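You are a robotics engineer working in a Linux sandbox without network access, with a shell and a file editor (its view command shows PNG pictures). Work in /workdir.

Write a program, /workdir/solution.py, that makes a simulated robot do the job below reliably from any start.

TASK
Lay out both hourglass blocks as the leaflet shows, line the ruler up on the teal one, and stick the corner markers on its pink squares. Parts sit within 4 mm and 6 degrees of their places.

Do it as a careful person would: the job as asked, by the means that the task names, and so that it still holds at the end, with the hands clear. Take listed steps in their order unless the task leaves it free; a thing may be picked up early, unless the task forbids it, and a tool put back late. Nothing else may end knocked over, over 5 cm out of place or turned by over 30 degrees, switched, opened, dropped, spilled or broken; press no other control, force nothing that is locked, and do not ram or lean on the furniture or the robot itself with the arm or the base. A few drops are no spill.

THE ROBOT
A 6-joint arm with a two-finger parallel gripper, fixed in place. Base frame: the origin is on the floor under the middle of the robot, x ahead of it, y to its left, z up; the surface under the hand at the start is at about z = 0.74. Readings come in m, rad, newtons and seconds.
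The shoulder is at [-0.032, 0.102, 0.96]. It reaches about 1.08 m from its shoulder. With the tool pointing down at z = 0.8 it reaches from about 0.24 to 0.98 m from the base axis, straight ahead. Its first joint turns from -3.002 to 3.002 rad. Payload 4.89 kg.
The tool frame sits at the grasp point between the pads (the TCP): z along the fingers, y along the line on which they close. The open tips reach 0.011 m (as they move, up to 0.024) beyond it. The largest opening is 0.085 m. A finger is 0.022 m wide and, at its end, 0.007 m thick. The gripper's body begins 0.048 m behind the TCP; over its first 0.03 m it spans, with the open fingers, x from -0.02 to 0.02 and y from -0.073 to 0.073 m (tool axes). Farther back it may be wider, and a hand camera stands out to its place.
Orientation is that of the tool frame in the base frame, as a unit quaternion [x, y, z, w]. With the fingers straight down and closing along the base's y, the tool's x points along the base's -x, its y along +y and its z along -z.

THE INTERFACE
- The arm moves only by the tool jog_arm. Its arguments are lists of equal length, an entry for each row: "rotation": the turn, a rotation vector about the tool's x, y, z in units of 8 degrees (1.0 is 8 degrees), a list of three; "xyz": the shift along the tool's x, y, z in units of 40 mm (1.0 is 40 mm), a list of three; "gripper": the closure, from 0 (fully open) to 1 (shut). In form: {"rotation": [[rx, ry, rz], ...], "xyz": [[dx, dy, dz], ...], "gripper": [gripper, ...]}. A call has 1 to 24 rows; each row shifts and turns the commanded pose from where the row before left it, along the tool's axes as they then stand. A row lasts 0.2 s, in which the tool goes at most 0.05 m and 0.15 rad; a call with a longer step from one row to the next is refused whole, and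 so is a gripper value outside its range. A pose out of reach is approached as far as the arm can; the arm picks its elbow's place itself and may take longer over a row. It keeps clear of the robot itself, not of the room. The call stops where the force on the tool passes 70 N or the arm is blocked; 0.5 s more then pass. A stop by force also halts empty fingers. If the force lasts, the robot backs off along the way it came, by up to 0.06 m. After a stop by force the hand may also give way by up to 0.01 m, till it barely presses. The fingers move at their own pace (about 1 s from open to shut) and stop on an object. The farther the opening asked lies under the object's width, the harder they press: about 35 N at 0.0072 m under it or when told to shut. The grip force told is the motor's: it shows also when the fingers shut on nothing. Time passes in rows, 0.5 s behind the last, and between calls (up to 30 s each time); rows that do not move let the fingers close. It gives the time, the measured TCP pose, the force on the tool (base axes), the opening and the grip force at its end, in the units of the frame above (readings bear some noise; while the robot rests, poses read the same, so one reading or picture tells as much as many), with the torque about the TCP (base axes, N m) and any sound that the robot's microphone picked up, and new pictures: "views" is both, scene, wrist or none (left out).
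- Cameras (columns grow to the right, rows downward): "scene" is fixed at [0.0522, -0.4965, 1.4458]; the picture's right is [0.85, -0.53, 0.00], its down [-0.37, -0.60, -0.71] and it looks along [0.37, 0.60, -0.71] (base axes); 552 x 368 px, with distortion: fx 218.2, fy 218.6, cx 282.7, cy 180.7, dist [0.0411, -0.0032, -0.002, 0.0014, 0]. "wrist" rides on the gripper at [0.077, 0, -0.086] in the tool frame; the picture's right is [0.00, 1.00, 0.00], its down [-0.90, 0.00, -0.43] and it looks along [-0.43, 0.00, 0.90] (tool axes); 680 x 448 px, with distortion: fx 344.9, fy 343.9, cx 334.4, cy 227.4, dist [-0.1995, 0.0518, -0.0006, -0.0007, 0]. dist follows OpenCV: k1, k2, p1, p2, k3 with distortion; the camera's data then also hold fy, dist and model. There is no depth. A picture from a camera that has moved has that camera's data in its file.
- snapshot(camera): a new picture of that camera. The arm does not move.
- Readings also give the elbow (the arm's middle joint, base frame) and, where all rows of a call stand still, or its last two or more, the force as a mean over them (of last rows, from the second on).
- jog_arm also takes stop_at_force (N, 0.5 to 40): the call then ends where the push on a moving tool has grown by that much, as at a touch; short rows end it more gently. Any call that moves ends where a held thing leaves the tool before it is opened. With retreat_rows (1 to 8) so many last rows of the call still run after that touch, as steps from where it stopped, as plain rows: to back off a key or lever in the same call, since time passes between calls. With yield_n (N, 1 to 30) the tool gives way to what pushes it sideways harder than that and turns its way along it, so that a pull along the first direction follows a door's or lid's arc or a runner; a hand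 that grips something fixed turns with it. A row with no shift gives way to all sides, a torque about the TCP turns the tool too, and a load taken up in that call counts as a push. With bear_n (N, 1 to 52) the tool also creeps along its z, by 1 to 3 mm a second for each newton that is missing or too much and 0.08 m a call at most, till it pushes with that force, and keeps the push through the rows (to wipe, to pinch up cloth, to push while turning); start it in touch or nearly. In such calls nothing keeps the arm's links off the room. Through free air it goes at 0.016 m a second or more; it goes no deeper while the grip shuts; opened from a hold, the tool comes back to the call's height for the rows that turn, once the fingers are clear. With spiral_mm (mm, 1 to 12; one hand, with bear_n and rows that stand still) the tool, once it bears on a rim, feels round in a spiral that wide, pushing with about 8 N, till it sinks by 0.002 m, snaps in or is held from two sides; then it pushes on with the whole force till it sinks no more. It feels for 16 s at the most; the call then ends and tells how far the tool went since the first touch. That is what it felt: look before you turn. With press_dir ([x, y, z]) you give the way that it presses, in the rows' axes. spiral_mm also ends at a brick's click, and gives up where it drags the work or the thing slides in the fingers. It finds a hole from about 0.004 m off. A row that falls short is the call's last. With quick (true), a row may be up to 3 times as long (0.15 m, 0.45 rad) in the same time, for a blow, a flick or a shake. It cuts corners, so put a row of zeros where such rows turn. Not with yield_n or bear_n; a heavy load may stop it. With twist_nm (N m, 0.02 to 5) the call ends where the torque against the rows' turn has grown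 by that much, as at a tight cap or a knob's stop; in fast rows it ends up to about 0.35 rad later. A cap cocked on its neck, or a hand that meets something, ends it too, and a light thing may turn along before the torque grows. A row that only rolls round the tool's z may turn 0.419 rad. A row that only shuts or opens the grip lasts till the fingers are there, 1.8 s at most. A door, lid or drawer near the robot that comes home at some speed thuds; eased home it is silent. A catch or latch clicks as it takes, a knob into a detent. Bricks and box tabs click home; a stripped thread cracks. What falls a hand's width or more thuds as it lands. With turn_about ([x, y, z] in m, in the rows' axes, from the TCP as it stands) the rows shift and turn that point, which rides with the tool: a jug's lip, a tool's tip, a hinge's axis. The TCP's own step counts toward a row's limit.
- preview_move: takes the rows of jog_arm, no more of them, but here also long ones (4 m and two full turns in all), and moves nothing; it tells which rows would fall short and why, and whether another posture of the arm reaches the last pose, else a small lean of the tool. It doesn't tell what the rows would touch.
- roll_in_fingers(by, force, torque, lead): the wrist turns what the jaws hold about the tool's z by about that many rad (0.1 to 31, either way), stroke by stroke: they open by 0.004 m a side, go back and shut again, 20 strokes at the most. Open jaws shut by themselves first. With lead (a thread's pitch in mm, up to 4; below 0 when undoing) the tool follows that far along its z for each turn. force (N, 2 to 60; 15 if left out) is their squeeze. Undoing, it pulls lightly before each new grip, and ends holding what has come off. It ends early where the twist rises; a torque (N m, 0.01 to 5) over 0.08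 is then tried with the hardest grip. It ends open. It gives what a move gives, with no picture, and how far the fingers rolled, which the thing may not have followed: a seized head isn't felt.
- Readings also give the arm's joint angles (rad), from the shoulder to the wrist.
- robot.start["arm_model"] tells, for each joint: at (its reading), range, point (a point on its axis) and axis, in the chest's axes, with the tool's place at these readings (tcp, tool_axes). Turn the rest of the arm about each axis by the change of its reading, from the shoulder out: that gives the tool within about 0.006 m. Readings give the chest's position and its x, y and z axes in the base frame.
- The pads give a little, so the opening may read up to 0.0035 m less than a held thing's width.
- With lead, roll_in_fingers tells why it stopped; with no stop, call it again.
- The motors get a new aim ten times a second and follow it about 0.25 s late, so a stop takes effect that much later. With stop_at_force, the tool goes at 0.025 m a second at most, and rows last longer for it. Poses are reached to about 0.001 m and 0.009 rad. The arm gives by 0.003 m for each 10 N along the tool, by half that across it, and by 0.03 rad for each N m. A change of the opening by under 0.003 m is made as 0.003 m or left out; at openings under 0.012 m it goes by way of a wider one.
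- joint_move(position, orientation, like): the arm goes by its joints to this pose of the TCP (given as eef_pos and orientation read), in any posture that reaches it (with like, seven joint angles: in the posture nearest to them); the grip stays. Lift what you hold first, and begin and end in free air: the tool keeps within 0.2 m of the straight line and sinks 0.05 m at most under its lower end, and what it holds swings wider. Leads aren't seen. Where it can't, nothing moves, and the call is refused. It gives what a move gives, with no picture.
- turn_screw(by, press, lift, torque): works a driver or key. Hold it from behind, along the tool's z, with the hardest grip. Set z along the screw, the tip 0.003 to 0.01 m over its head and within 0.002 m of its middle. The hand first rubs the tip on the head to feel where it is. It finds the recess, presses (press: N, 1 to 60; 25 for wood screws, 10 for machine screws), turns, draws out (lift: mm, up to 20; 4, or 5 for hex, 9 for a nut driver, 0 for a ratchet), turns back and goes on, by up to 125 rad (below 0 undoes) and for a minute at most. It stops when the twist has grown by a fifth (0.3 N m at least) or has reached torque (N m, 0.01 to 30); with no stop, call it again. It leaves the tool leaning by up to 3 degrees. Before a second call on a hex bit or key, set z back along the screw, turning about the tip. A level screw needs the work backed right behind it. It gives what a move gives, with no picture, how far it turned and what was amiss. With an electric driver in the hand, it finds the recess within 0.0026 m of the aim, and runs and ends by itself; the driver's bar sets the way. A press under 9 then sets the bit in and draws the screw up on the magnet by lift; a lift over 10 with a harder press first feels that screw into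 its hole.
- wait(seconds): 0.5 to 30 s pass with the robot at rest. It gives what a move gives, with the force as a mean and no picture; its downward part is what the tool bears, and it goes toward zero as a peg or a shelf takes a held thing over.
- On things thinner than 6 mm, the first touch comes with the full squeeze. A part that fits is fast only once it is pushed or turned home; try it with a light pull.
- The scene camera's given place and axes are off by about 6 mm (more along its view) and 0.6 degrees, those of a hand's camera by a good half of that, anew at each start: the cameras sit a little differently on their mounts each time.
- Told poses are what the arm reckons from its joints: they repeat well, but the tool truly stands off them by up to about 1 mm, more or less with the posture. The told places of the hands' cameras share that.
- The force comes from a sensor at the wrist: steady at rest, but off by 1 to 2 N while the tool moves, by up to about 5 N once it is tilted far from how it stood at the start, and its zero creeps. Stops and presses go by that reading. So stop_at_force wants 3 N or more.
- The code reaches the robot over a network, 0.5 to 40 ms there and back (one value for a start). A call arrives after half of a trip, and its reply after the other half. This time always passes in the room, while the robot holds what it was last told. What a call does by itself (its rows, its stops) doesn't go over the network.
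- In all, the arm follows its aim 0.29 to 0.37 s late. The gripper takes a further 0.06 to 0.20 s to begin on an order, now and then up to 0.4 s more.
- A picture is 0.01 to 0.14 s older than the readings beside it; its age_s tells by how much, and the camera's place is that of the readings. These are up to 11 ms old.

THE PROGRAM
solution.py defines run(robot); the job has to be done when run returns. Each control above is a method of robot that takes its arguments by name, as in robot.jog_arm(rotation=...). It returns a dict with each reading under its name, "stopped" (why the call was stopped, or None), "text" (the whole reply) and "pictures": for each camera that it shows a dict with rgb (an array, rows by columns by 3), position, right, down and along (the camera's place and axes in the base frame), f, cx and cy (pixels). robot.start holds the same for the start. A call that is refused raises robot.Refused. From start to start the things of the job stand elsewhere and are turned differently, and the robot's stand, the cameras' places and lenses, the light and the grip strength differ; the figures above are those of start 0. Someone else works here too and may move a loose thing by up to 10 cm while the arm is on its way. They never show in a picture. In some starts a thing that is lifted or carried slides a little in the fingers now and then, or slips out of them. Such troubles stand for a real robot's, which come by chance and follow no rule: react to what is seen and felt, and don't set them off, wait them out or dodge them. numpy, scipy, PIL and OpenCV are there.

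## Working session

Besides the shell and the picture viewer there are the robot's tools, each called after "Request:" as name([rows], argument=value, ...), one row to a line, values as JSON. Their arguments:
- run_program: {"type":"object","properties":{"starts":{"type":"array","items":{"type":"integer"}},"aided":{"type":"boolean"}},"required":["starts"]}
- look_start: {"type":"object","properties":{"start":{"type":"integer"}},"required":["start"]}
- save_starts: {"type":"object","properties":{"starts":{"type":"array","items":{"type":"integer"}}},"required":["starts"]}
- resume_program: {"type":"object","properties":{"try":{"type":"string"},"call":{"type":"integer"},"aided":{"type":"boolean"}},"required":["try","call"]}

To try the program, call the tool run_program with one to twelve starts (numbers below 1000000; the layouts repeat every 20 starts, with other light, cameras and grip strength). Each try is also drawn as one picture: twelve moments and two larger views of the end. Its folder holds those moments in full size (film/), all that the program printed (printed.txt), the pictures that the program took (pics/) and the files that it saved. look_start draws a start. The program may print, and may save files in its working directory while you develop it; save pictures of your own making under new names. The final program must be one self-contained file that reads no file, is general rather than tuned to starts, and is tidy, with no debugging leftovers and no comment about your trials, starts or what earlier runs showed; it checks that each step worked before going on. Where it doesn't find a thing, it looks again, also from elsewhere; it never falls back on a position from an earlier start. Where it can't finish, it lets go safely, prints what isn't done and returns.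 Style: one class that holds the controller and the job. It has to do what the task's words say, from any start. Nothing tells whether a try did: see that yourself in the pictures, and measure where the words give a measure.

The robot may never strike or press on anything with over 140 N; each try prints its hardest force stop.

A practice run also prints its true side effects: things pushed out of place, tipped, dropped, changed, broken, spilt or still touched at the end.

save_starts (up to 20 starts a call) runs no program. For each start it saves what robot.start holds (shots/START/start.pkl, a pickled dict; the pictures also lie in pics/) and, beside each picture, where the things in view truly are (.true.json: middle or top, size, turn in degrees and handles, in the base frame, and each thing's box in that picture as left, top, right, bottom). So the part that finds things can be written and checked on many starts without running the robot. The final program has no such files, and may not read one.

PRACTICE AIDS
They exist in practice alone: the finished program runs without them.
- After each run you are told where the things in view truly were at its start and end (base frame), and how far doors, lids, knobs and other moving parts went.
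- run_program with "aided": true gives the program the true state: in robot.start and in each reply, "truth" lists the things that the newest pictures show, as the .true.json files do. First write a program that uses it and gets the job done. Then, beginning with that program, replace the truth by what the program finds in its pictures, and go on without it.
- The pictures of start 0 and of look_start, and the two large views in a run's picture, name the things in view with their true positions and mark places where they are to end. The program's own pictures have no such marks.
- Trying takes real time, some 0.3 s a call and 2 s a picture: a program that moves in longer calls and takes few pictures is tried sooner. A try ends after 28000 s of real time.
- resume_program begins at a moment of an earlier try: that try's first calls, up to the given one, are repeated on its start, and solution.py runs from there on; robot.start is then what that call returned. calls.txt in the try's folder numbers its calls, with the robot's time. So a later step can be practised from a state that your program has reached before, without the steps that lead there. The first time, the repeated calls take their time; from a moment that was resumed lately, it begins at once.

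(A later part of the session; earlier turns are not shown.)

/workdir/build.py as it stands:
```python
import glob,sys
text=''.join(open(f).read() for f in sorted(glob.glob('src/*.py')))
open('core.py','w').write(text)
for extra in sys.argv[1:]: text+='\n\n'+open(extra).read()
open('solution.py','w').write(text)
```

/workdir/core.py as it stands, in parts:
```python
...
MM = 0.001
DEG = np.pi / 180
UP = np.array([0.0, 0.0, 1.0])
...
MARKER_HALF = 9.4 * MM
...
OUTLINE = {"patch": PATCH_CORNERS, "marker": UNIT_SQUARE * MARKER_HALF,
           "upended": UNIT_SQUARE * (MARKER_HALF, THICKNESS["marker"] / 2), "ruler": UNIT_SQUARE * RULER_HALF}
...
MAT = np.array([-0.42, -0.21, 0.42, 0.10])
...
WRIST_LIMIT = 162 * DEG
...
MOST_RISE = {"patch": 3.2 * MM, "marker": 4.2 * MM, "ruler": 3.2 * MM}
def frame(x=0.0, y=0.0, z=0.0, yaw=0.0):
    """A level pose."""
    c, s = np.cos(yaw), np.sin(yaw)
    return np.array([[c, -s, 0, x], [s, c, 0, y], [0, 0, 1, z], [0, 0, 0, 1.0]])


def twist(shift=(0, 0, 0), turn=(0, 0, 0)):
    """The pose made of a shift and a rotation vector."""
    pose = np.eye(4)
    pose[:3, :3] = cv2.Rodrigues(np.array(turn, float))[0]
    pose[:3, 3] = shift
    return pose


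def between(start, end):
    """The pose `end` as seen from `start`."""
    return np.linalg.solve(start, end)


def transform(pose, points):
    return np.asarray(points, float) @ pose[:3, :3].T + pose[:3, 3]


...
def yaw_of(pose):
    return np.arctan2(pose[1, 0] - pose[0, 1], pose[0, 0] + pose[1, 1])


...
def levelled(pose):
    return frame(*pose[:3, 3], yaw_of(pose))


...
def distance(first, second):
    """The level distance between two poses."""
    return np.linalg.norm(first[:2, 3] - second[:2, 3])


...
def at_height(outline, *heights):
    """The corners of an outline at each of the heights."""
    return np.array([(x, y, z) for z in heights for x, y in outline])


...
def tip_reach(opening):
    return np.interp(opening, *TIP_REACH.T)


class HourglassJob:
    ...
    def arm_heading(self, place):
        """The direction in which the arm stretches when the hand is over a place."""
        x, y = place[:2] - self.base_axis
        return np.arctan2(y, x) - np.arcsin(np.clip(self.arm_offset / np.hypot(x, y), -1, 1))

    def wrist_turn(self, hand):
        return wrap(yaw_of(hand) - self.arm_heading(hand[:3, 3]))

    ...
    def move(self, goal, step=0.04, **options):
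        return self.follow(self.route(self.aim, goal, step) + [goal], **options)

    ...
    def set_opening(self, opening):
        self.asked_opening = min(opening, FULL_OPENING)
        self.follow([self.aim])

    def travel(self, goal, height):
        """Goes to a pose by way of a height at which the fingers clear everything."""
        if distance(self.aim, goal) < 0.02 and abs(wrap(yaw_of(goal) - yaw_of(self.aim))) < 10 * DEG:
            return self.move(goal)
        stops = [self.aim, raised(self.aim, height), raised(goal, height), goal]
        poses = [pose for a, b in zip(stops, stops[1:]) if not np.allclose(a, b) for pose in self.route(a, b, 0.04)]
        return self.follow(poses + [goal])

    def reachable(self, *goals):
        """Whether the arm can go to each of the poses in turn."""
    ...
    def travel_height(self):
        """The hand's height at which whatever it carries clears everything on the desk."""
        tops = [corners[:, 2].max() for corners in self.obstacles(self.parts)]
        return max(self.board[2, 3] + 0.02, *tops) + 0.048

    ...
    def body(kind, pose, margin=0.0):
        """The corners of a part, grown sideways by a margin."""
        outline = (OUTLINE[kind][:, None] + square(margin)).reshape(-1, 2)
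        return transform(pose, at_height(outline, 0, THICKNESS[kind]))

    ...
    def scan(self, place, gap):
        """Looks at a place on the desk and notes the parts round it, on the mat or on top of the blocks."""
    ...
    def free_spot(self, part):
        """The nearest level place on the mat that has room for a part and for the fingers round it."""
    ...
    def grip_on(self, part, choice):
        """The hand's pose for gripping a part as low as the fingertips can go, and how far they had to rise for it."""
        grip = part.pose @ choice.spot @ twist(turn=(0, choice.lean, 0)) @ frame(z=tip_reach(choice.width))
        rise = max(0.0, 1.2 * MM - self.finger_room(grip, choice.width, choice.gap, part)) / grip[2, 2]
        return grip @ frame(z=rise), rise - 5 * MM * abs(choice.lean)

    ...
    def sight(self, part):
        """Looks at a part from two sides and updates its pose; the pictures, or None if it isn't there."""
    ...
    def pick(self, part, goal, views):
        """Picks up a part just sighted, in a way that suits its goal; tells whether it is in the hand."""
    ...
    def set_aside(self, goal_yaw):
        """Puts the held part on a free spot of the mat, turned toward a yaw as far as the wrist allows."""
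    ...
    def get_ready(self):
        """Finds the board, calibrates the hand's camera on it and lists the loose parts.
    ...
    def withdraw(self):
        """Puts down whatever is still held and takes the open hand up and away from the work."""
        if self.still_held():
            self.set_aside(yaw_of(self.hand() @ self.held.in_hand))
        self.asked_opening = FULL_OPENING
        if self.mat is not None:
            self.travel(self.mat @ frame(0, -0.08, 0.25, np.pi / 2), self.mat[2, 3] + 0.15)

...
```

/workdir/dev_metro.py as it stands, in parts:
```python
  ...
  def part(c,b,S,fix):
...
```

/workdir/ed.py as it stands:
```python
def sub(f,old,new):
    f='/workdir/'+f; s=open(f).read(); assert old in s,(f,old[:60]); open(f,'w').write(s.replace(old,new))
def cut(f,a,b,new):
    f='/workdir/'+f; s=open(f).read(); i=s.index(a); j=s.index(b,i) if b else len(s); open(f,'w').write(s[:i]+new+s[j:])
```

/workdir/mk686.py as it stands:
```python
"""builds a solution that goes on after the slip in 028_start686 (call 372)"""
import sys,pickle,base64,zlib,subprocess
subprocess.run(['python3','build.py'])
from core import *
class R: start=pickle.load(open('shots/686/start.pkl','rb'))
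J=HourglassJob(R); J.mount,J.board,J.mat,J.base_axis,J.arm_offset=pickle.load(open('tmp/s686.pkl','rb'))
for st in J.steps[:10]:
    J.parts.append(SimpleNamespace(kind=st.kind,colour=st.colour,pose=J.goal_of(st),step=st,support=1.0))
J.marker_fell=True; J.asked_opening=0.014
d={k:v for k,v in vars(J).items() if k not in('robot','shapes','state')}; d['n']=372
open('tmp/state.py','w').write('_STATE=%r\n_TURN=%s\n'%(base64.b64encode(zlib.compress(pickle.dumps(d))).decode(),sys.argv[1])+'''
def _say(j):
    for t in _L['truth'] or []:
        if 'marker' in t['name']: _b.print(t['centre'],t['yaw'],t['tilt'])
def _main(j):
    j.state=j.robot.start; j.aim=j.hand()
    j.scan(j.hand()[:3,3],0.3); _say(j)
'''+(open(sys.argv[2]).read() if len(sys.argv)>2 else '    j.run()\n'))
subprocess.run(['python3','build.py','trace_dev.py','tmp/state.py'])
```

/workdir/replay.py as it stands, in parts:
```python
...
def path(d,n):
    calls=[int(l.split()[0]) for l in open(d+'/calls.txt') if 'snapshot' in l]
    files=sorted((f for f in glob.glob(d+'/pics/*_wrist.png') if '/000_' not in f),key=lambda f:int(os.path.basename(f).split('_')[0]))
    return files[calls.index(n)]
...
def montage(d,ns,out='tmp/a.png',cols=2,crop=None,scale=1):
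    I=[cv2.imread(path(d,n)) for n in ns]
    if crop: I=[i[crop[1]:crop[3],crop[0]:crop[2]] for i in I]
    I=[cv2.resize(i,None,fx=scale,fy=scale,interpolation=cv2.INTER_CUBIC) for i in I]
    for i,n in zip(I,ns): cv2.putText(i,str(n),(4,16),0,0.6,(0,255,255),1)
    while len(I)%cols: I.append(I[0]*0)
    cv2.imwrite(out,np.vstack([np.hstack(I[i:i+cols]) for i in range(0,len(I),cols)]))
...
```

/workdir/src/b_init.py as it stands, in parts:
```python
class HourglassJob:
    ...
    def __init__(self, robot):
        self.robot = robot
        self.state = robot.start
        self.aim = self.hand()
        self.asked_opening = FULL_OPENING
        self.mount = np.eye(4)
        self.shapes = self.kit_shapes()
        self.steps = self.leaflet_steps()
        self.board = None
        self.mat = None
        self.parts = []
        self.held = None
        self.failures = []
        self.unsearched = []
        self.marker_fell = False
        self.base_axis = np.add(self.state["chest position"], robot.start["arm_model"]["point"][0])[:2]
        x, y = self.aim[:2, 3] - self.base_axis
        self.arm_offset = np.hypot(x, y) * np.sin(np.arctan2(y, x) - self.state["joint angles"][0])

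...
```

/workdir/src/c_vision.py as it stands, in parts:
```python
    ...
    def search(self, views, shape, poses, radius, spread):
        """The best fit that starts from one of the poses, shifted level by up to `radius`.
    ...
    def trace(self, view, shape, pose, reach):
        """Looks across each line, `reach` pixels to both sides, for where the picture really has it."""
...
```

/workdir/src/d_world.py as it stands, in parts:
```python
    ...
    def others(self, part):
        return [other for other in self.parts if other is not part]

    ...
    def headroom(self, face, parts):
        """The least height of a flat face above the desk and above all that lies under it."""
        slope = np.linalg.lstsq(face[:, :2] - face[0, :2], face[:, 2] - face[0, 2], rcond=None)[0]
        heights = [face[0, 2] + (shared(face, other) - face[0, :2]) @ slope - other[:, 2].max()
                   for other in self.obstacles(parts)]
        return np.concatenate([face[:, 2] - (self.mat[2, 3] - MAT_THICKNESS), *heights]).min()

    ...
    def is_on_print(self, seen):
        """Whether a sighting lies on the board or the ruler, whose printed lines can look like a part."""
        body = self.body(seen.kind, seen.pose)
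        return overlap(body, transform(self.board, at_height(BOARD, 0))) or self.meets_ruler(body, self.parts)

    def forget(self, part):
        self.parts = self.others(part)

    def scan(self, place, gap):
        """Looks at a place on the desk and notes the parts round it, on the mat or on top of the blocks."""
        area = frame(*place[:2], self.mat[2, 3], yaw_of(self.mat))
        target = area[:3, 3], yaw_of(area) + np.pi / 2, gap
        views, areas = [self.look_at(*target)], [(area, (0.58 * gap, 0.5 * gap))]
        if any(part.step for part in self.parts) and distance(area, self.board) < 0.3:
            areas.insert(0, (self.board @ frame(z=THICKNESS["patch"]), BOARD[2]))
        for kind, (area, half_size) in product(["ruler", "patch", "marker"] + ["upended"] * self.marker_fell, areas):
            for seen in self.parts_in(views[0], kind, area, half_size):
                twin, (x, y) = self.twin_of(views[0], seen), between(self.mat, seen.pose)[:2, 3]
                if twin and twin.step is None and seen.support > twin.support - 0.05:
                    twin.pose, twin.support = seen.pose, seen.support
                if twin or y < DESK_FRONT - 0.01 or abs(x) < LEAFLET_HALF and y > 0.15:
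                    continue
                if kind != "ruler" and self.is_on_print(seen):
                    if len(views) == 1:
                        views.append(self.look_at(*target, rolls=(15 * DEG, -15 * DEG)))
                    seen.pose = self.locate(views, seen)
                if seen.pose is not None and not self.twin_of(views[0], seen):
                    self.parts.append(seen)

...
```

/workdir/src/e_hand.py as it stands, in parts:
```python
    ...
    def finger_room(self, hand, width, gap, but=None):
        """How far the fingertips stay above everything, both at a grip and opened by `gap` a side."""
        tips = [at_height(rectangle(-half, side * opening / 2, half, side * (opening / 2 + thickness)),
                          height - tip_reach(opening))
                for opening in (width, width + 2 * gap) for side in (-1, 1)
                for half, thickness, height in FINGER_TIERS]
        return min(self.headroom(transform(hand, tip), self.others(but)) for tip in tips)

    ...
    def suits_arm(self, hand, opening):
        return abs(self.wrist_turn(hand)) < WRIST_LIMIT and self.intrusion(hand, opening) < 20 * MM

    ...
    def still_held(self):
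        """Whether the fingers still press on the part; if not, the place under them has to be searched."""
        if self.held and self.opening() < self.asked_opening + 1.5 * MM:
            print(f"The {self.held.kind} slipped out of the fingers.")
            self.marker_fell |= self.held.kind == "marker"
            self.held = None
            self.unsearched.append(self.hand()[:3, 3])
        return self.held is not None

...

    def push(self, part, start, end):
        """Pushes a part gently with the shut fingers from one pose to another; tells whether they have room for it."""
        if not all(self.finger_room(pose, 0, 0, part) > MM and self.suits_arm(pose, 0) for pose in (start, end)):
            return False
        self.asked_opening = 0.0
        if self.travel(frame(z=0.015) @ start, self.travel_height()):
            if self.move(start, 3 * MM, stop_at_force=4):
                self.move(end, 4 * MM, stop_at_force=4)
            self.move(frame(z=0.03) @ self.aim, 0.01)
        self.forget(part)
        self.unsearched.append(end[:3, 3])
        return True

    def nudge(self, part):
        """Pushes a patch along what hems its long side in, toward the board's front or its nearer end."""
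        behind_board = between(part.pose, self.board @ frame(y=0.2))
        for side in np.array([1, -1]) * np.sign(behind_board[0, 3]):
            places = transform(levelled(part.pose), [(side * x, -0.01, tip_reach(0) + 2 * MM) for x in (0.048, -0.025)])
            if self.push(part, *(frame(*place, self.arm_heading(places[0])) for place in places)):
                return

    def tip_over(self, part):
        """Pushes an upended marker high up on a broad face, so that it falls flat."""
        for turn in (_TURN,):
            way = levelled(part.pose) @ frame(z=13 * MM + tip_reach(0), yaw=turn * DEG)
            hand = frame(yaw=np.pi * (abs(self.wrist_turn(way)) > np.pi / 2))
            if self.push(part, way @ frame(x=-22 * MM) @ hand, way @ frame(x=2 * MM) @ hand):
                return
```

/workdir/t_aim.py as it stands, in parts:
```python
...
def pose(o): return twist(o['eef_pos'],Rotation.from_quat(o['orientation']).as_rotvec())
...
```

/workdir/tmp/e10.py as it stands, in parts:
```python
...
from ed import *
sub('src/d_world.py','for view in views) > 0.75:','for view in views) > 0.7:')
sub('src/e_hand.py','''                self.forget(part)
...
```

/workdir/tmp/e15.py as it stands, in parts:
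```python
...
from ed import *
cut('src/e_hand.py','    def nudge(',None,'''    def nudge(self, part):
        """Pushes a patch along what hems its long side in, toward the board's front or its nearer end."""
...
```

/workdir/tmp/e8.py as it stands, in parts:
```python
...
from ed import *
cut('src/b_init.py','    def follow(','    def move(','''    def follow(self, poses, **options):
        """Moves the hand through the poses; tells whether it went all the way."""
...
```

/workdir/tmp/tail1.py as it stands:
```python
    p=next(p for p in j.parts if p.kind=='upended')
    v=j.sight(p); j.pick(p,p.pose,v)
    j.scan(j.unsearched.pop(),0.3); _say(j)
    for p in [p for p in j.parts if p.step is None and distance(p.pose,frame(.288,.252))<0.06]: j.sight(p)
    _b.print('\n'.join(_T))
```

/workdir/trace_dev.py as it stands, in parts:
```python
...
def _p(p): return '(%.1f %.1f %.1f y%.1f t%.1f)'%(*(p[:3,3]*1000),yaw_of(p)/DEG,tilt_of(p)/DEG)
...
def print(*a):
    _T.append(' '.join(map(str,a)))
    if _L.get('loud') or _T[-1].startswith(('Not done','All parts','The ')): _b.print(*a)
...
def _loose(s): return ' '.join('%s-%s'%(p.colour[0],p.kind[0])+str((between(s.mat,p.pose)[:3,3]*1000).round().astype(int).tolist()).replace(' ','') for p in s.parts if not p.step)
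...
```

```bash
cd /workdir && python3 - <<'E'
from ed import sub
sub('src/e_hand.py','''            way = levelled(part.pose) @ frame(z=13 * MM + tip_reach(0), yaw=turn * DEG)
''','''            way = levelled(part.pose) @ frame(z=tip_reach(0), yaw=turn * DEG)
''')
sub('src/e_hand.py','way @ frame(x=-22 * MM) @ hand, way @ frame(x=2 * MM) @ hand','way @ frame(-21 * MM, 0, 2.5 * MM) @ hand, way @ frame(0, 0, 21.5 * MM) @ hand')
E
python3 mk686.py 90 tmp/tail1.py 2>/dev/null
```

```text
(no output)
```

Request:
resume_program(try="028_start686", call=372, aided=true)

```text
start 686: the program crashed; ended at 523 s after 6 calls; force stops 0; side effects: blocks marker1 is still touched; picture: runs/031_start686/film.png
truly, at the start (base frame, m): gridded layout board middle [0.573, 0.18, 0.756], turned -45.0 degrees; white triangle patch middle [0.43, 0.352, 0.752], turned 45.0 degrees; navy triangle patch middle [0.231, 0.459, 0.749], turned -140.0 degrees; white triangle patch middle [0.765, -0.166, 0.752], turned -43.0 degrees; navy triangle patch middle [0.43, 0.112, 0.752], turned -50.0 degrees; teal triangle patch middle [0.364, 0.418, 0.752], turned 45.0 degrees; white triangle patch middle [0.635, -0.079, 0.752], turned -135.0 degrees; teal triangle patch middle [0.29, 0.155, 0.75], turned 14.0 degrees; white triangle patch middle [0.523, -0.038, 0.752], turned 90.0 degrees; knobbed square ruler middle [0.846, 0.002, 0.761], turned 136.0 degrees; white corner marker middle [0.238, 0.225, 0.752], turned -52.0 degrees; brown project board middle [0.535, 0.141, 0.744], turned -45.0 degrees; hourglass blocks leaflet middle [0.718, 0.36, 0.873], turned -49.0 degrees
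truly, at the end (base frame, m): gridded layout board middle [0.574, 0.181, 0.756], turned -45.0 degrees; white triangle patch middle [0.605, 0.167, 0.764], turned 45.0 degrees; navy triangle patch middle [0.538, 0.236, 0.764], turned -135.0 degrees; white triangle patch middle [0.537, 0.277, 0.764], turned -45.0 degrees; navy triangle patch middle [0.496, 0.276, 0.764], turned 45.0 degrees; teal triangle patch middle [0.606, 0.126, 0.764], turned 135.0 degrees; white triangle patch middle [0.497, 0.235, 0.764], turned 135.0 degrees; teal triangle patch middle [0.647, 0.167, 0.764], turned -45.0 degrees; white triangle patch middle [0.647, 0.126, 0.764], turned -135.0 degrees; knobbed square ruler middle [0.627, 0.118, 0.781], turned -45.0 degrees; white corner marker middle [0.351, 0.536, 0.752], turned 124.0 degrees; white corner marker middle [0.566, 0.118, 0.92], turned 45.0 degrees; white corner marker middle [0.708, 0.132, 0.775], turned -135.0 degrees; brown project board middle [0.535, 0.142, 0.744], turned -45.0 degrees; hourglass blocks leaflet middle [0.718, 0.36, 0.873], turned -49.0 degrees
[0.351, 0.536, 0.752] 124.0 0
[0.566, 0.118, 0.92] 45.0 20
[0.708, 0.132, 0.775] -135.0 0
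Traceback (most recent call last):
  File "solution.py", line 1509, in run
    try: _main(j)
         ~~~~~^^^
  File "solution.py", line 1528, in _main
    p=next(p for p in j.parts if p.kind=='upended')
StopIteration
```

Request:
resume_program(try="028_start686", call=378, aided=true)

```text
start 686: the program crashed; ended at 529 s after 6 calls; force stops 0; side effects: blocks marker1 is still touched; picture: runs/032_start686/film.png
truly, at the start (base frame, m): gridded layout board middle [0.573, 0.18, 0.756], turned -45.0 degrees; white triangle patch middle [0.43, 0.352, 0.752], turned 45.0 degrees; navy triangle patch middle [0.231, 0.459, 0.749], turned -140.0 degrees; white triangle patch middle [0.765, -0.166, 0.752], turned -43.0 degrees; navy triangle patch middle [0.43, 0.112, 0.752], turned -50.0 degrees; teal triangle patch middle [0.364, 0.418, 0.752], turned 45.0 degrees; white triangle patch middle [0.635, -0.079, 0.752], turned -135.0 degrees; teal triangle patch middle [0.29, 0.155, 0.75], turned 14.0 degrees; white triangle patch middle [0.523, -0.038, 0.752], turned 90.0 degrees; knobbed square ruler middle [0.846, 0.002, 0.761], turned 136.0 degrees; white corner marker middle [0.238, 0.225, 0.752], turned -52.0 degrees; brown project board middle [0.535, 0.141, 0.744], turned -45.0 degrees; hourglass blocks leaflet middle [0.718, 0.36, 0.873], turned -49.0 degrees
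truly, at the end (base frame, m): gridded layout board middle [0.574, 0.181, 0.756], turned -45.0 degrees; white triangle patch middle [0.605, 0.167, 0.764], turned 45.0 degrees; navy triangle patch middle [0.538, 0.236, 0.764], turned -135.0 degrees; white triangle patch middle [0.537, 0.277, 0.764], turned -45.0 degrees; navy triangle patch middle [0.496, 0.276, 0.764], turned 45.0 degrees; teal triangle patch middle [0.606, 0.126, 0.764], turned 135.0 degrees; white triangle patch middle [0.497, 0.235, 0.764], turned 135.0 degrees; teal triangle patch middle [0.647, 0.167, 0.764], turned -45.0 degrees; white triangle patch middle [0.647, 0.126, 0.764], turned -135.0 degrees; knobbed square ruler middle [0.627, 0.118, 0.781], turned -45.0 degrees; white corner marker middle [0.351, 0.536, 0.752], turned 124.0 degrees; white corner marker middle [0.551, 0.06, 0.92], turned 45.0 degrees; brown project board middle [0.535, 0.142, 0.744], turned -45.0 degrees; hourglass blocks leaflet middle [0.718, 0.36, 0.873], turned -49.0 degrees
[0.351, 0.536, 0.752] 124.0 0
[0.551, 0.06, 0.92] 45.0 21
Traceback (most recent call last):
  File "solution.py", line 1509, in run
    try: _main(j)
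         ~~~~~^^^
  File "solution.py", line 1528, in _main
    p=next(p for p in j.parts if p.kind=='upended')
StopIteration
```

```bash
cd /workdir && cat > exp_up.py <<'E'
_TURN=90
def _truth(near):
    t=min((t for t in _L['truth'] or [] if 'marker' in t['name']),key=lambda t:np.hypot(*(np.array(t['centre'][:2])-near[:2])),default=None)
    return t and (t['centre'],t['yaw'],t['tilt'])
def _stand(j,p,spot,turn):
    """stands a marker on its side at a spot"""
    v=j.sight(p)
    if not v: return False
    ch=[SimpleNamespace(spot=frame(z=1.5*MM,yaw=t*DEG),lean=-28*DEG,width=19*MM,gap=8*MM,offset=0,cost=0) for t in (0,90,180,270)]
    ch.sort(key=lambda c:abs(abs(j.wrist_turn(j.grip_on(p,c)[0]))-np.pi/2))
    j.grip_choices=lambda *a:ch; j.failures=[]; MOST_RISE['marker']=9*MM
    ok=j.pick(p,p.pose,v); del j.grip_choices; MOST_RISE['marker']=4.2*MM
    if not ok: return False
    for tr in (turn,turn+180,turn+90,turn-90):
        h=frame(yaw=j.arm_heading(spot)+tr*DEG)@twist(turn=(0,47*DEG,0))
        b=j.body('marker',h@p.in_hand); h[:3,3]=spot-np.array([*b[:,:2].mean(0),b[:,2].min()])+UP*0.5*MM
        if abs(j.wrist_turn(h))<WRIST_LIMIT and j.reachable(frame(z=0.08)@h,h): break
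    j.travel(frame(z=0.015)@h,j.travel_height()); j.move(frame(z=-0.001)@h,2*MM,stop_at_force=3)
    j.held=None; j.set_opening(0.03); j.move(j.aim@frame(z=0.04),0.01); j.move(frame(z=0.05)@j.aim)
    return True
def _main(j):
    global _TURN
    j.get_ready(); j.marker_fell=True
    p=min((p for p in j.parts if p.kind=='marker'),key=lambda p:np.linalg.norm(p.pose[:2,3]-(0.5,0.15)))
    if j.pick(p,p.pose,j.sight(p)): j.set_aside(yaw_of(j.mat))
    for n,turn in enumerate((90,-60,120,-100,45,80)):
        p=next(q for q in j.parts[::-1] if q.kind=='marker' and distance(q.pose,p.pose)<0.15)
        spot=j.free_spot(p) if n%2==0 else transform(j.board,(0.02*n-0.06,-0.01,0))
        if not _stand(j,p,spot,turn): _b.print('no stand'); j.scan(p.pose[:3,3],0.3); continue
        j.scan(spot,0.3); _b.print(n,'stood',_truth(spot))
        u=[q for q in j.parts if q.kind=='upended']; _b.print('  upended',[_p(q.pose) for q in u])
        p.pose=frame(*spot)
        if not u: continue
        u=min(u,key=lambda q:distance(q.pose,p.pose)); _TURN=90*(-1)**(n//2)
        v=j.sight(u)
        if not v: _b.print('  gone'); continue
        j.pick(u,u.pose,v)
        while j.unsearched: j.scan(j.unsearched.pop(),0.3)
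        _b.print('  after',_truth(spot),_loose(j))
    j.withdraw()
E
python3 build.py trace_dev.py exp_up.py
```

```text
(no output)
```

Request:
run_program(starts=[0,6,9], aided=true)

```text
start 0: the program ran to its end; ended at 313 s after 247 calls; force stops 0; side effects: none; picture: runs/033_start0/film.png
truly, at the start (base frame, m): gridded layout board middle [0.573, 0.322, 0.756], turned -45.0 degrees; white triangle patch middle [0.43, 0.494, 0.752], turned 45.0 degrees; navy triangle patch middle [0.169, 0.478, 0.752], turned 117.0 degrees; white triangle patch middle [0.731, -0.08, 0.752], turned 57.0 degrees; navy triangle patch middle [0.395, 0.21, 0.752], turned -69.0 degrees; teal triangle patch middle [0.364, 0.56, 0.752], turned 45.0 degrees; white triangle patch middle [0.653, 0.038, 0.752], turned -152.0 degrees; teal triangle patch middle [0.31, 0.36, 0.752], turned 104.0 degrees; white triangle patch middle [0.506, 0.134, 0.752], turned -108.0 degrees; knobbed square ruler middle [0.834, 0.111, 0.761], turned 76.0 degrees; white corner marker middle [0.35, 0.462, 0.752], turned 117.0 degrees; white corner marker middle [0.377, 0.658, 0.752], turned -144.0 degrees; white corner marker middle [0.28, 0.632, 0.749], turned -45.0 degrees; brown project board middle [0.535, 0.283, 0.744], turned -45.0 degrees; hourglass blocks leaflet middle [0.735, 0.512, 0.873], turned -45.0 degrees
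truly, at the end (base frame, m): gridded layout board middle [0.573, 0.322, 0.756], turned -45.0 degrees; white triangle patch middle [0.43, 0.494, 0.752], turned 45.0 degrees; navy triangle patch middle [0.169, 0.478, 0.752], turned 117.0 degrees; white triangle patch middle [0.731, -0.08, 0.752], turned 57.0 degrees; navy triangle patch middle [0.395, 0.21, 0.752], turned -69.0 degrees; teal triangle patch middle [0.364, 0.56, 0.752], turned 45.0 degrees; white triangle patch middle [0.653, 0.038, 0.752], turned -152.0 degrees; teal triangle patch middle [0.31, 0.36, 0.752], turned 104.0 degrees; white triangle patch middle [0.506, 0.134, 0.752], turned -108.0 degrees; knobbed square ruler middle [0.834, 0.111, 0.761], turned 76.0 degrees; white corner marker middle [0.507, 0.231, 0.752], turned -125.0 degrees; white corner marker middle [0.377, 0.658, 0.752], turned -144.0 degrees; white corner marker middle [0.28, 0.632, 0.749], turned -45.0 degrees; brown project board middle [0.535, 0.283, 0.744], turned -45.0 degrees; hourglass blocks leaflet middle [0.735, 0.512, 0.873], turned -45.0 degrees
0 stood ([0.339, 0.452, 0.757], 139.0, 90)
  upended ['(339.1 451.6 750.0 y43.4 t2.2)', '(279.7 626.5 747.4 y43.6 t8.5)']
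  after ([0.328, 0.463, 0.752], 133.0, 180) w-p[-223,22,-1] w-p[86,-181,-1] t-p[-213,-161,-3] w-p[257,-144,3] n-p[-50,-204,2] p-r[333,36,0] w-p[396,-171,2] t-p[-317,21,-2] n-p[-397,-176,-2] w-m[-378,100,-1] w-m[-427,12,-1] w-u[-423,7,0] w-m[-273,-74,2]
1 stood ([0.541, 0.341, 0.769], -133.0, 90)
  upended ['(279.7 626.1 747.6 y43.9 t7.9)', '(541.0 340.8 759.9 y52.2 t0.0)']
  after ([0.529, 0.35, 0.764], -38.0, 180) w-p[-223,22,-1] w-p[86,-181,-1] t-p[-213,-161,-3] w-p[257,-144,3] n-p[-50,-204,2] p-r[333,36,0] w-p[396,-171,2] t-p[-317,21,-2] n-p[-397,-176,-2] w-m[-378,100,-1] w-m[-427,12,-1] w-u[-423,7,0] w-m[-52,-12,12]
2 stood ([0.451, 0.26, 0.757], 17.0, 90)
  upended ['(279.7 626.1 747.6 y43.9 t7.9)', '(451.9 260.6 748.4 y46.2 t3.6)']
  after ([0.461, 0.25, 0.752], 137.0, 180) w-p[-223,22,-1] w-p[86,-182,-1] t-p[-214,-159,-1] w-p[257,-144,3] n-p[-47,-205,3] p-r[333,36,0] w-p[396,-171,2] t-p[-317,21,-2] n-p[-397,-176,-2] w-m[-378,100,-1] w-m[-427,12,-1] w-u[-423,7,0] w-m[-29,-130,2]
3 stood ([0.575, 0.292, 0.764], -53.0, 0)
  upended ['(279.7 626.1 747.6 y43.9 t7.9)']
  gone
4 stood ([0.498, 0.218, 0.757], 52.0, 90)
  upended ['(498.6 219.1 748.6 y-34.8 t5.3)']
  after ([0.377, 0.658, 0.752], -144.0, 0) w-p[-223,22,-1] w-p[86,-181,-2] t-p[-214,-159,-1] w-p[257,-144,3] n-p[-47,-205,1] p-r[333,36,0] w-p[396,-171,2] t-p[-317,21,-2] n-p[-397,-176,-2] w-m[-378,100,-1] w-m[-427,11,2] w-m[17,-111,2] w-u[-426,9,0]
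no stand

start 6: the program crashed; ended at 115 s after 90 calls; force stops 0; side effects: none; picture: runs/033_start6/film.png
truly, at the start (base frame, m): gridded layout board middle [0.573, 0.18, 0.756], turned -45.0 degrees; white triangle patch middle [0.43, 0.352, 0.752], turned 45.0 degrees; navy triangle patch middle [0.231, 0.459, 0.749], turned -140.0 degrees; white triangle patch middle [0.765, -0.166, 0.752], turned -43.0 degrees; navy triangle patch middle [0.43, 0.112, 0.752], turned -50.0 degrees; teal triangle patch middle [0.364, 0.418, 0.752], turned 45.0 degrees; white triangle patch middle [0.635, -0.079, 0.752], turned -135.0 degrees; teal triangle patch middle [0.29, 0.155, 0.75], turned 14.0 degrees; white triangle patch middle [0.523, -0.038, 0.752], turned 90.0 degrees; knobbed square ruler middle [0.846, 0.002, 0.761], turned 136.0 degrees; white corner marker middle [0.351, 0.536, 0.752], turned 124.0 degrees; white corner marker middle [0.166, 0.376, 0.749], turned 134.0 degrees; white corner marker middle [0.238, 0.225, 0.752], turned -52.0 degrees; brown project board middle [0.535, 0.141, 0.744], turned -45.0 degrees
truly, at the end (base frame, m): gridded layout board middle [0.573, 0.18, 0.756], turned -45.0 degrees; white triangle patch middle [0.43, 0.352, 0.752], turned 45.0 degrees; navy triangle patch middle [0.231, 0.459, 0.749], turned -140.0 degrees; navy triangle patch middle [0.43, 0.112, 0.752], turned -50.0 degrees; teal triangle patch middle [0.364, 0.418, 0.752], turned 45.0 degrees; teal triangle patch middle [0.29, 0.155, 0.75], turned 14.0 degrees; white triangle patch middle [0.523, -0.038, 0.752], turned 90.0 degrees; white corner marker middle [0.351, 0.536, 0.752], turned 124.0 degrees; white corner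 marker middle [0.166, 0.376, 0.749], turned 134.0 degrees; white corner marker middle [0.265, 0.275, 0.757], turned -62.0 degrees; brown project board middle [0.535, 0.141, 0.744], turned -45.0 degrees; hourglass blocks leaflet middle [0.718, 0.36, 0.873], turned -49.0 degrees
0 stood ([0.268, 0.27, 0.757], 19.0, 90)
  upended ['(268.2 271.3 748.9 y27.7 t2.9)', '(167.6 372.9 748.2 y43.7 t3.6)']
  after ([0.265, 0.275, 0.757], -62.0, 90) w-p[227,-139,2] w-p[-222,19,-2] w-p[116,-190,-6] n-p[-54,-151,0] t-p[-181,-220,-3] p-r[320,68,-1] w-p[381,-109,3] t-p[-317,19,-1] n-p[-435,-49,1] w-m[-410,93,0] w-m[-426,-152,1] w-u[-422,-153,1] w-u[-284,-152,3]
Traceback (most recent call last):
  File "solution.py", line 1509, in run
    try: _main(j)
         ~~~~~^^^
  File "solution.py", line 1545, in _main
    p=next(q for q in j.parts[::-1] if q.kind=='marker' and distance(q.pose,p.pose)<0.15)
StopIteration

start 9: the program crashed; ended at 173 s after 131 calls; force stops 0; side effects: none; picture: runs/033_start9/film.png
truly, at the start (base frame, m): gridded layout board middle [0.529, 0.156, 0.756], turned -45.0 degrees; white triangle patch middle [0.387, 0.329, 0.752], turned 45.0 degrees; navy triangle patch middle [0.179, 0.305, 0.752], turned 102.0 degrees; white triangle patch middle [0.689, -0.237, 0.752], turned -129.0 degrees; navy triangle patch middle [0.347, 0.126, 0.752], turned 125.0 degrees; teal triangle patch middle [0.321, 0.395, 0.752], turned 45.0 degrees; white triangle patch middle [0.606, -0.126, 0.752], turned 48.0 degrees; teal triangle patch middle [0.264, 0.214, 0.752], turned 65.0 degrees; white triangle patch middle [0.431, -0.049, 0.752], turned 17.0 degrees; knobbed square ruler middle [0.742, -0.042, 0.761], turned -45.0 degrees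; white corner marker middle [0.278, 0.475, 0.752], turned -116.0 degrees; white corner marker middle [0.343, 0.494, 0.75], turned -72.0 degrees; white corner marker middle [0.186, 0.465, 0.744], turned -115.0 degrees; brown project board middle [0.49, 0.117, 0.744], turned -45.0 degrees
truly, at the end (base frame, m): gridded layout board middle [0.529, 0.156, 0.756], turned -45.0 degrees; white triangle patch middle [0.387, 0.329, 0.752], turned 45.0 degrees; navy triangle patch middle [0.179, 0.305, 0.752], turned 102.0 degrees; white triangle patch middle [0.689, -0.237, 0.752], turned -129.0 degrees; navy triangle patch middle [0.347, 0.126, 0.752], turned 125.0 degrees; teal triangle patch middle [0.321, 0.395, 0.752], turned 45.0 degrees; white triangle patch middle [0.606, -0.126, 0.752], turned 48.0 degrees; teal triangle patch middle [0.264, 0.214, 0.752], turned 65.0 degrees; white triangle patch middle [0.431, -0.049, 0.752], turned 17.0 degrees; knobbed square ruler middle [0.742, -0.042, 0.761], turned -45.0 degrees; white corner marker middle [0.278, 0.475, 0.752], turned -116.0 degrees; white corner marker middle [0.49, 0.18, 0.769], turned -133.0 degrees; white corner marker middle [0.186, 0.465, 0.744], turned -115.0 degrees; brown project board middle [0.49, 0.117, 0.744], turned -45.0 degrees; hourglass blocks leaflet middle [0.76, 0.268, 0.873], turned -45.0 degrees
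0 stood ([0.222, 0.392, 0.757], 117.0, 90)
  upended ['(222.4 393.2 746.7 y47.7 t3.8)']
  after ([0.208, 0.405, 0.752], 137.0, 180) w-p[-222,19,-2] w-p[255,-143,0] t-p[-227,-149,-2] n-p[-107,-152,0] w-p[78,-212,1] p-r[290,14,0] w-p[392,-162,-3] t-p[-314,21,-6] n-p[-353,-146,2] w-m[-405,46,-1] w-m[-463,-27,-7] w-m[-403,-54,0]
1 stood ([0.496, 0.173, 0.769], -133.0, 90)
  upended ['(495.7 173.3 759.0 y35.6 t0.0)']
  after ([0.49, 0.18, 0.769], -133.0, 90) w-p[-222,19,-2] w-p[255,-143,0] t-p[-227,-149,-2] n-p[-107,-152,0] w-p[78,-212,1] p-r[290,14,0] w-p[392,-162,-3] t-p[-314,21,-6] n-p[-353,-146,2] w-m[-405,46,-1] w-m[-463,-27,-7] w-u[-45,-10,12]
Traceback (most recent call last):
  File "solution.py", line 1509, in run
    try: _main(j)
         ~~~~~^^^
  File "solution.py", line 1545, in _main
    p=next(q for q in j.parts[::-1] if q.kind=='marker' and distance(q.pose,p.pose)<0.15)
StopIteration
```

```bash
cd /workdir && grep -E "sight|tip_over|pick" runs/033_start0/trace.txt | cut -c1-110 | head -12; python3 - <<'E'
from replay import *
import re
d='runs/033_start0'
n=[int(re.search(r'#(\d+)',l).group(1)) for l in open(d+'/trace.txt') if 'sight white marker' in l]
montage(d,n[:4],cols=4,crop=(270,100,410,240),scale=2.2)
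E
```

```text
  38 #33 sight white marker (350.0 461.7 747.9 y26.8 t0.0)
  48 #40 pick True (349.9 461.6 747.9 y26.7 t0.0) w 18.8 in hand (-0.0 0.6 -24.8 y-0.0 t0.0)
  59 #51 sight white marker (341.5 449.4 747.9 y44.4 t0.0)
  69 #58 pick True (341.5 449.4 747.9 y44.5 t0.0) w 18.8 in hand (-0.7 0.1 -31.1 y-0.0 t27.8)
  91 #74 sight white upended (338.6 451.6 747.9 y43.5 t0.0)
 101 #78 tip_over ROOM
 101 #78 pick FAILED (338.6 451.6 747.9 y43.5 t0.0) w 0.0
 110 #87 sight white marker (328.0 462.9 747.9 y-46.9 t0.0)
 120 #95 pick True (328.1 462.9 747.9 y-46.9 t0.0) w 18.8 in hand (-0.5 -0.4 -31.4 y-0.0 t28.1)
 144 #114 sight white upended (540.8 340.7 759.9 y52.5 t0.0)
 153 #118 tip_over ROOM
 153 #118 pick FAILED (540.8 340.7 759.9 y52.5 t0.0) w 0.0
```

View /workdir/tmp/a.png

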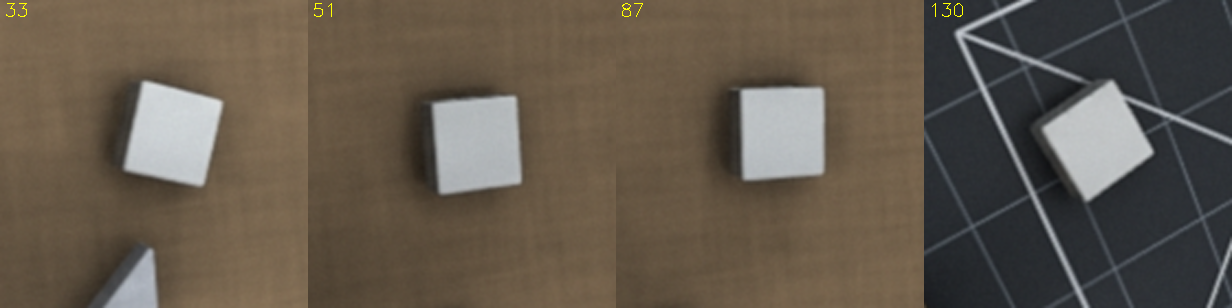

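```bash
cd /workdir && python3 - <<'E'
from ed import sub,cut
sub('src/b_init.py','self.marker_fell = False','self.fallen_from = None')
sub('src/e_hand.py','''            self.marker_fell |= self.held.kind == "marker"
''','''            if self.held.kind == "marker":
                self.fallen_from = self.held.pose
''')
sub('src/d_world.py','''        for kind, (area, half_size) in product(["ruler", "patch", "marker"] + ["upended"] * self.marker_fell, areas):
''','''        kinds = ["ruler", "patch", "marker"] + ["upended"] * (self.fallen_from is not None)
        for kind, (area, half_size) in product(kinds, areas):
''')
sub('src/d_world.py','''                if kind != "ruler" and self.is_on_print(seen):
''','''                if kind == "upended" or kind != "ruler" and self.is_on_print(seen):
''')
cut('src/e_hand.py','    def push(self','    def nudge(self','''    def push(self, part, path):
        """Pushes a part gently, the shut fingers following a path of poses; tells whether they have room for it."""
        if not all(self.finger_room(pose, 0, 0, part) > MM and self.suits_arm(pose, 0) for pose in path):
            return False
        self.asked_opening = 0.0
        if self.travel(frame(z=0.018) @ path[0], self.travel_height()):
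            for pose in path:
                if not self.move(pose, 3 * MM, stop_at_force=4):
                    break
            self.move(frame(z=0.03) @ self.aim, 0.01)
        self.forget(part)
        self.unsearched.append(path[-1][:3, 3])
        return True

''')
sub('src/e_hand.py','self.push(part, *(frame(*place, self.arm_heading(places[0])) for place in places))','self.push(part, [frame(*place, self.arm_heading(places[0])) for place in places])')
cut('src/e_hand.py','    def tip_over(self',None,'''    def tip_over(self, part):
        """Tips an upended marker flat: where it has room, and back the way it came, to undo its tumble.

        The fingers first rise along its face, since a level push would only slide it.
        """
        def drawbacks(way):
            landing = way @ frame(x=2 * MARKER_HALF)
            past_front = max(0.0, MAT[1] - between(self.mat, landing)[1, 3])
            blocked = self.headroom(transform(landing, at_height(OUTLINE["marker"], 0)), self.others(part)) < -2 * MM
            return past_front, blocked, distance(landing, self.fallen_from)

        for way in sorted((levelled(part.pose) @ frame(yaw=turn * DEG) for turn in (90, -90)), key=drawbacks):
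            hand = frame(z=tip_reach(0), yaw=np.pi * (abs(self.wrist_turn(way)) > np.pi / 2))
            if self.push(part, [way @ frame(x * MM, 0, z * MM) @ hand for x, z in ((-21, 8), (-8, 17), (4, 17))]):
                return

''')
s=open('exp_up.py').read()
s=s.replace('j.marker_fell=True','j.fallen_from=j.mat').replace('_TURN=90*(-1)**(n//2)','j.fallen_from=_L["back"]')
s=s.replace("    j.held=None; j.set_opening(0.03)","    _L['back']=levelled(h)@frame(x=-0.1); j.held=None; j.set_opening(0.03)")
s=s.replace("p=next(q for q in j.parts[::-1] if q.kind=='marker' and distance(q.pose,p.pose)<0.15)","p=min((q for q in j.parts if q.kind=='marker'),key=lambda q:distance(q.pose,p.pose))")
s=s.replace("_b.print('  after',_truth(spot),_loose(j))","_b.print('  after',_truth(spot),[q.kind for q in j.parts if distance(q.pose,frame(*spot))<0.05])")
s=s.replace("_b.print('  upended',[_p(q.pose) for q in u])","_b.print('  upended',[round(distance(q.pose,frame(*spot))*1000) for q in u])")
open('exp_up.py','w').write(s)
E
python3 build.py trace_dev.py exp_up.py
```

```text
(no output)
```

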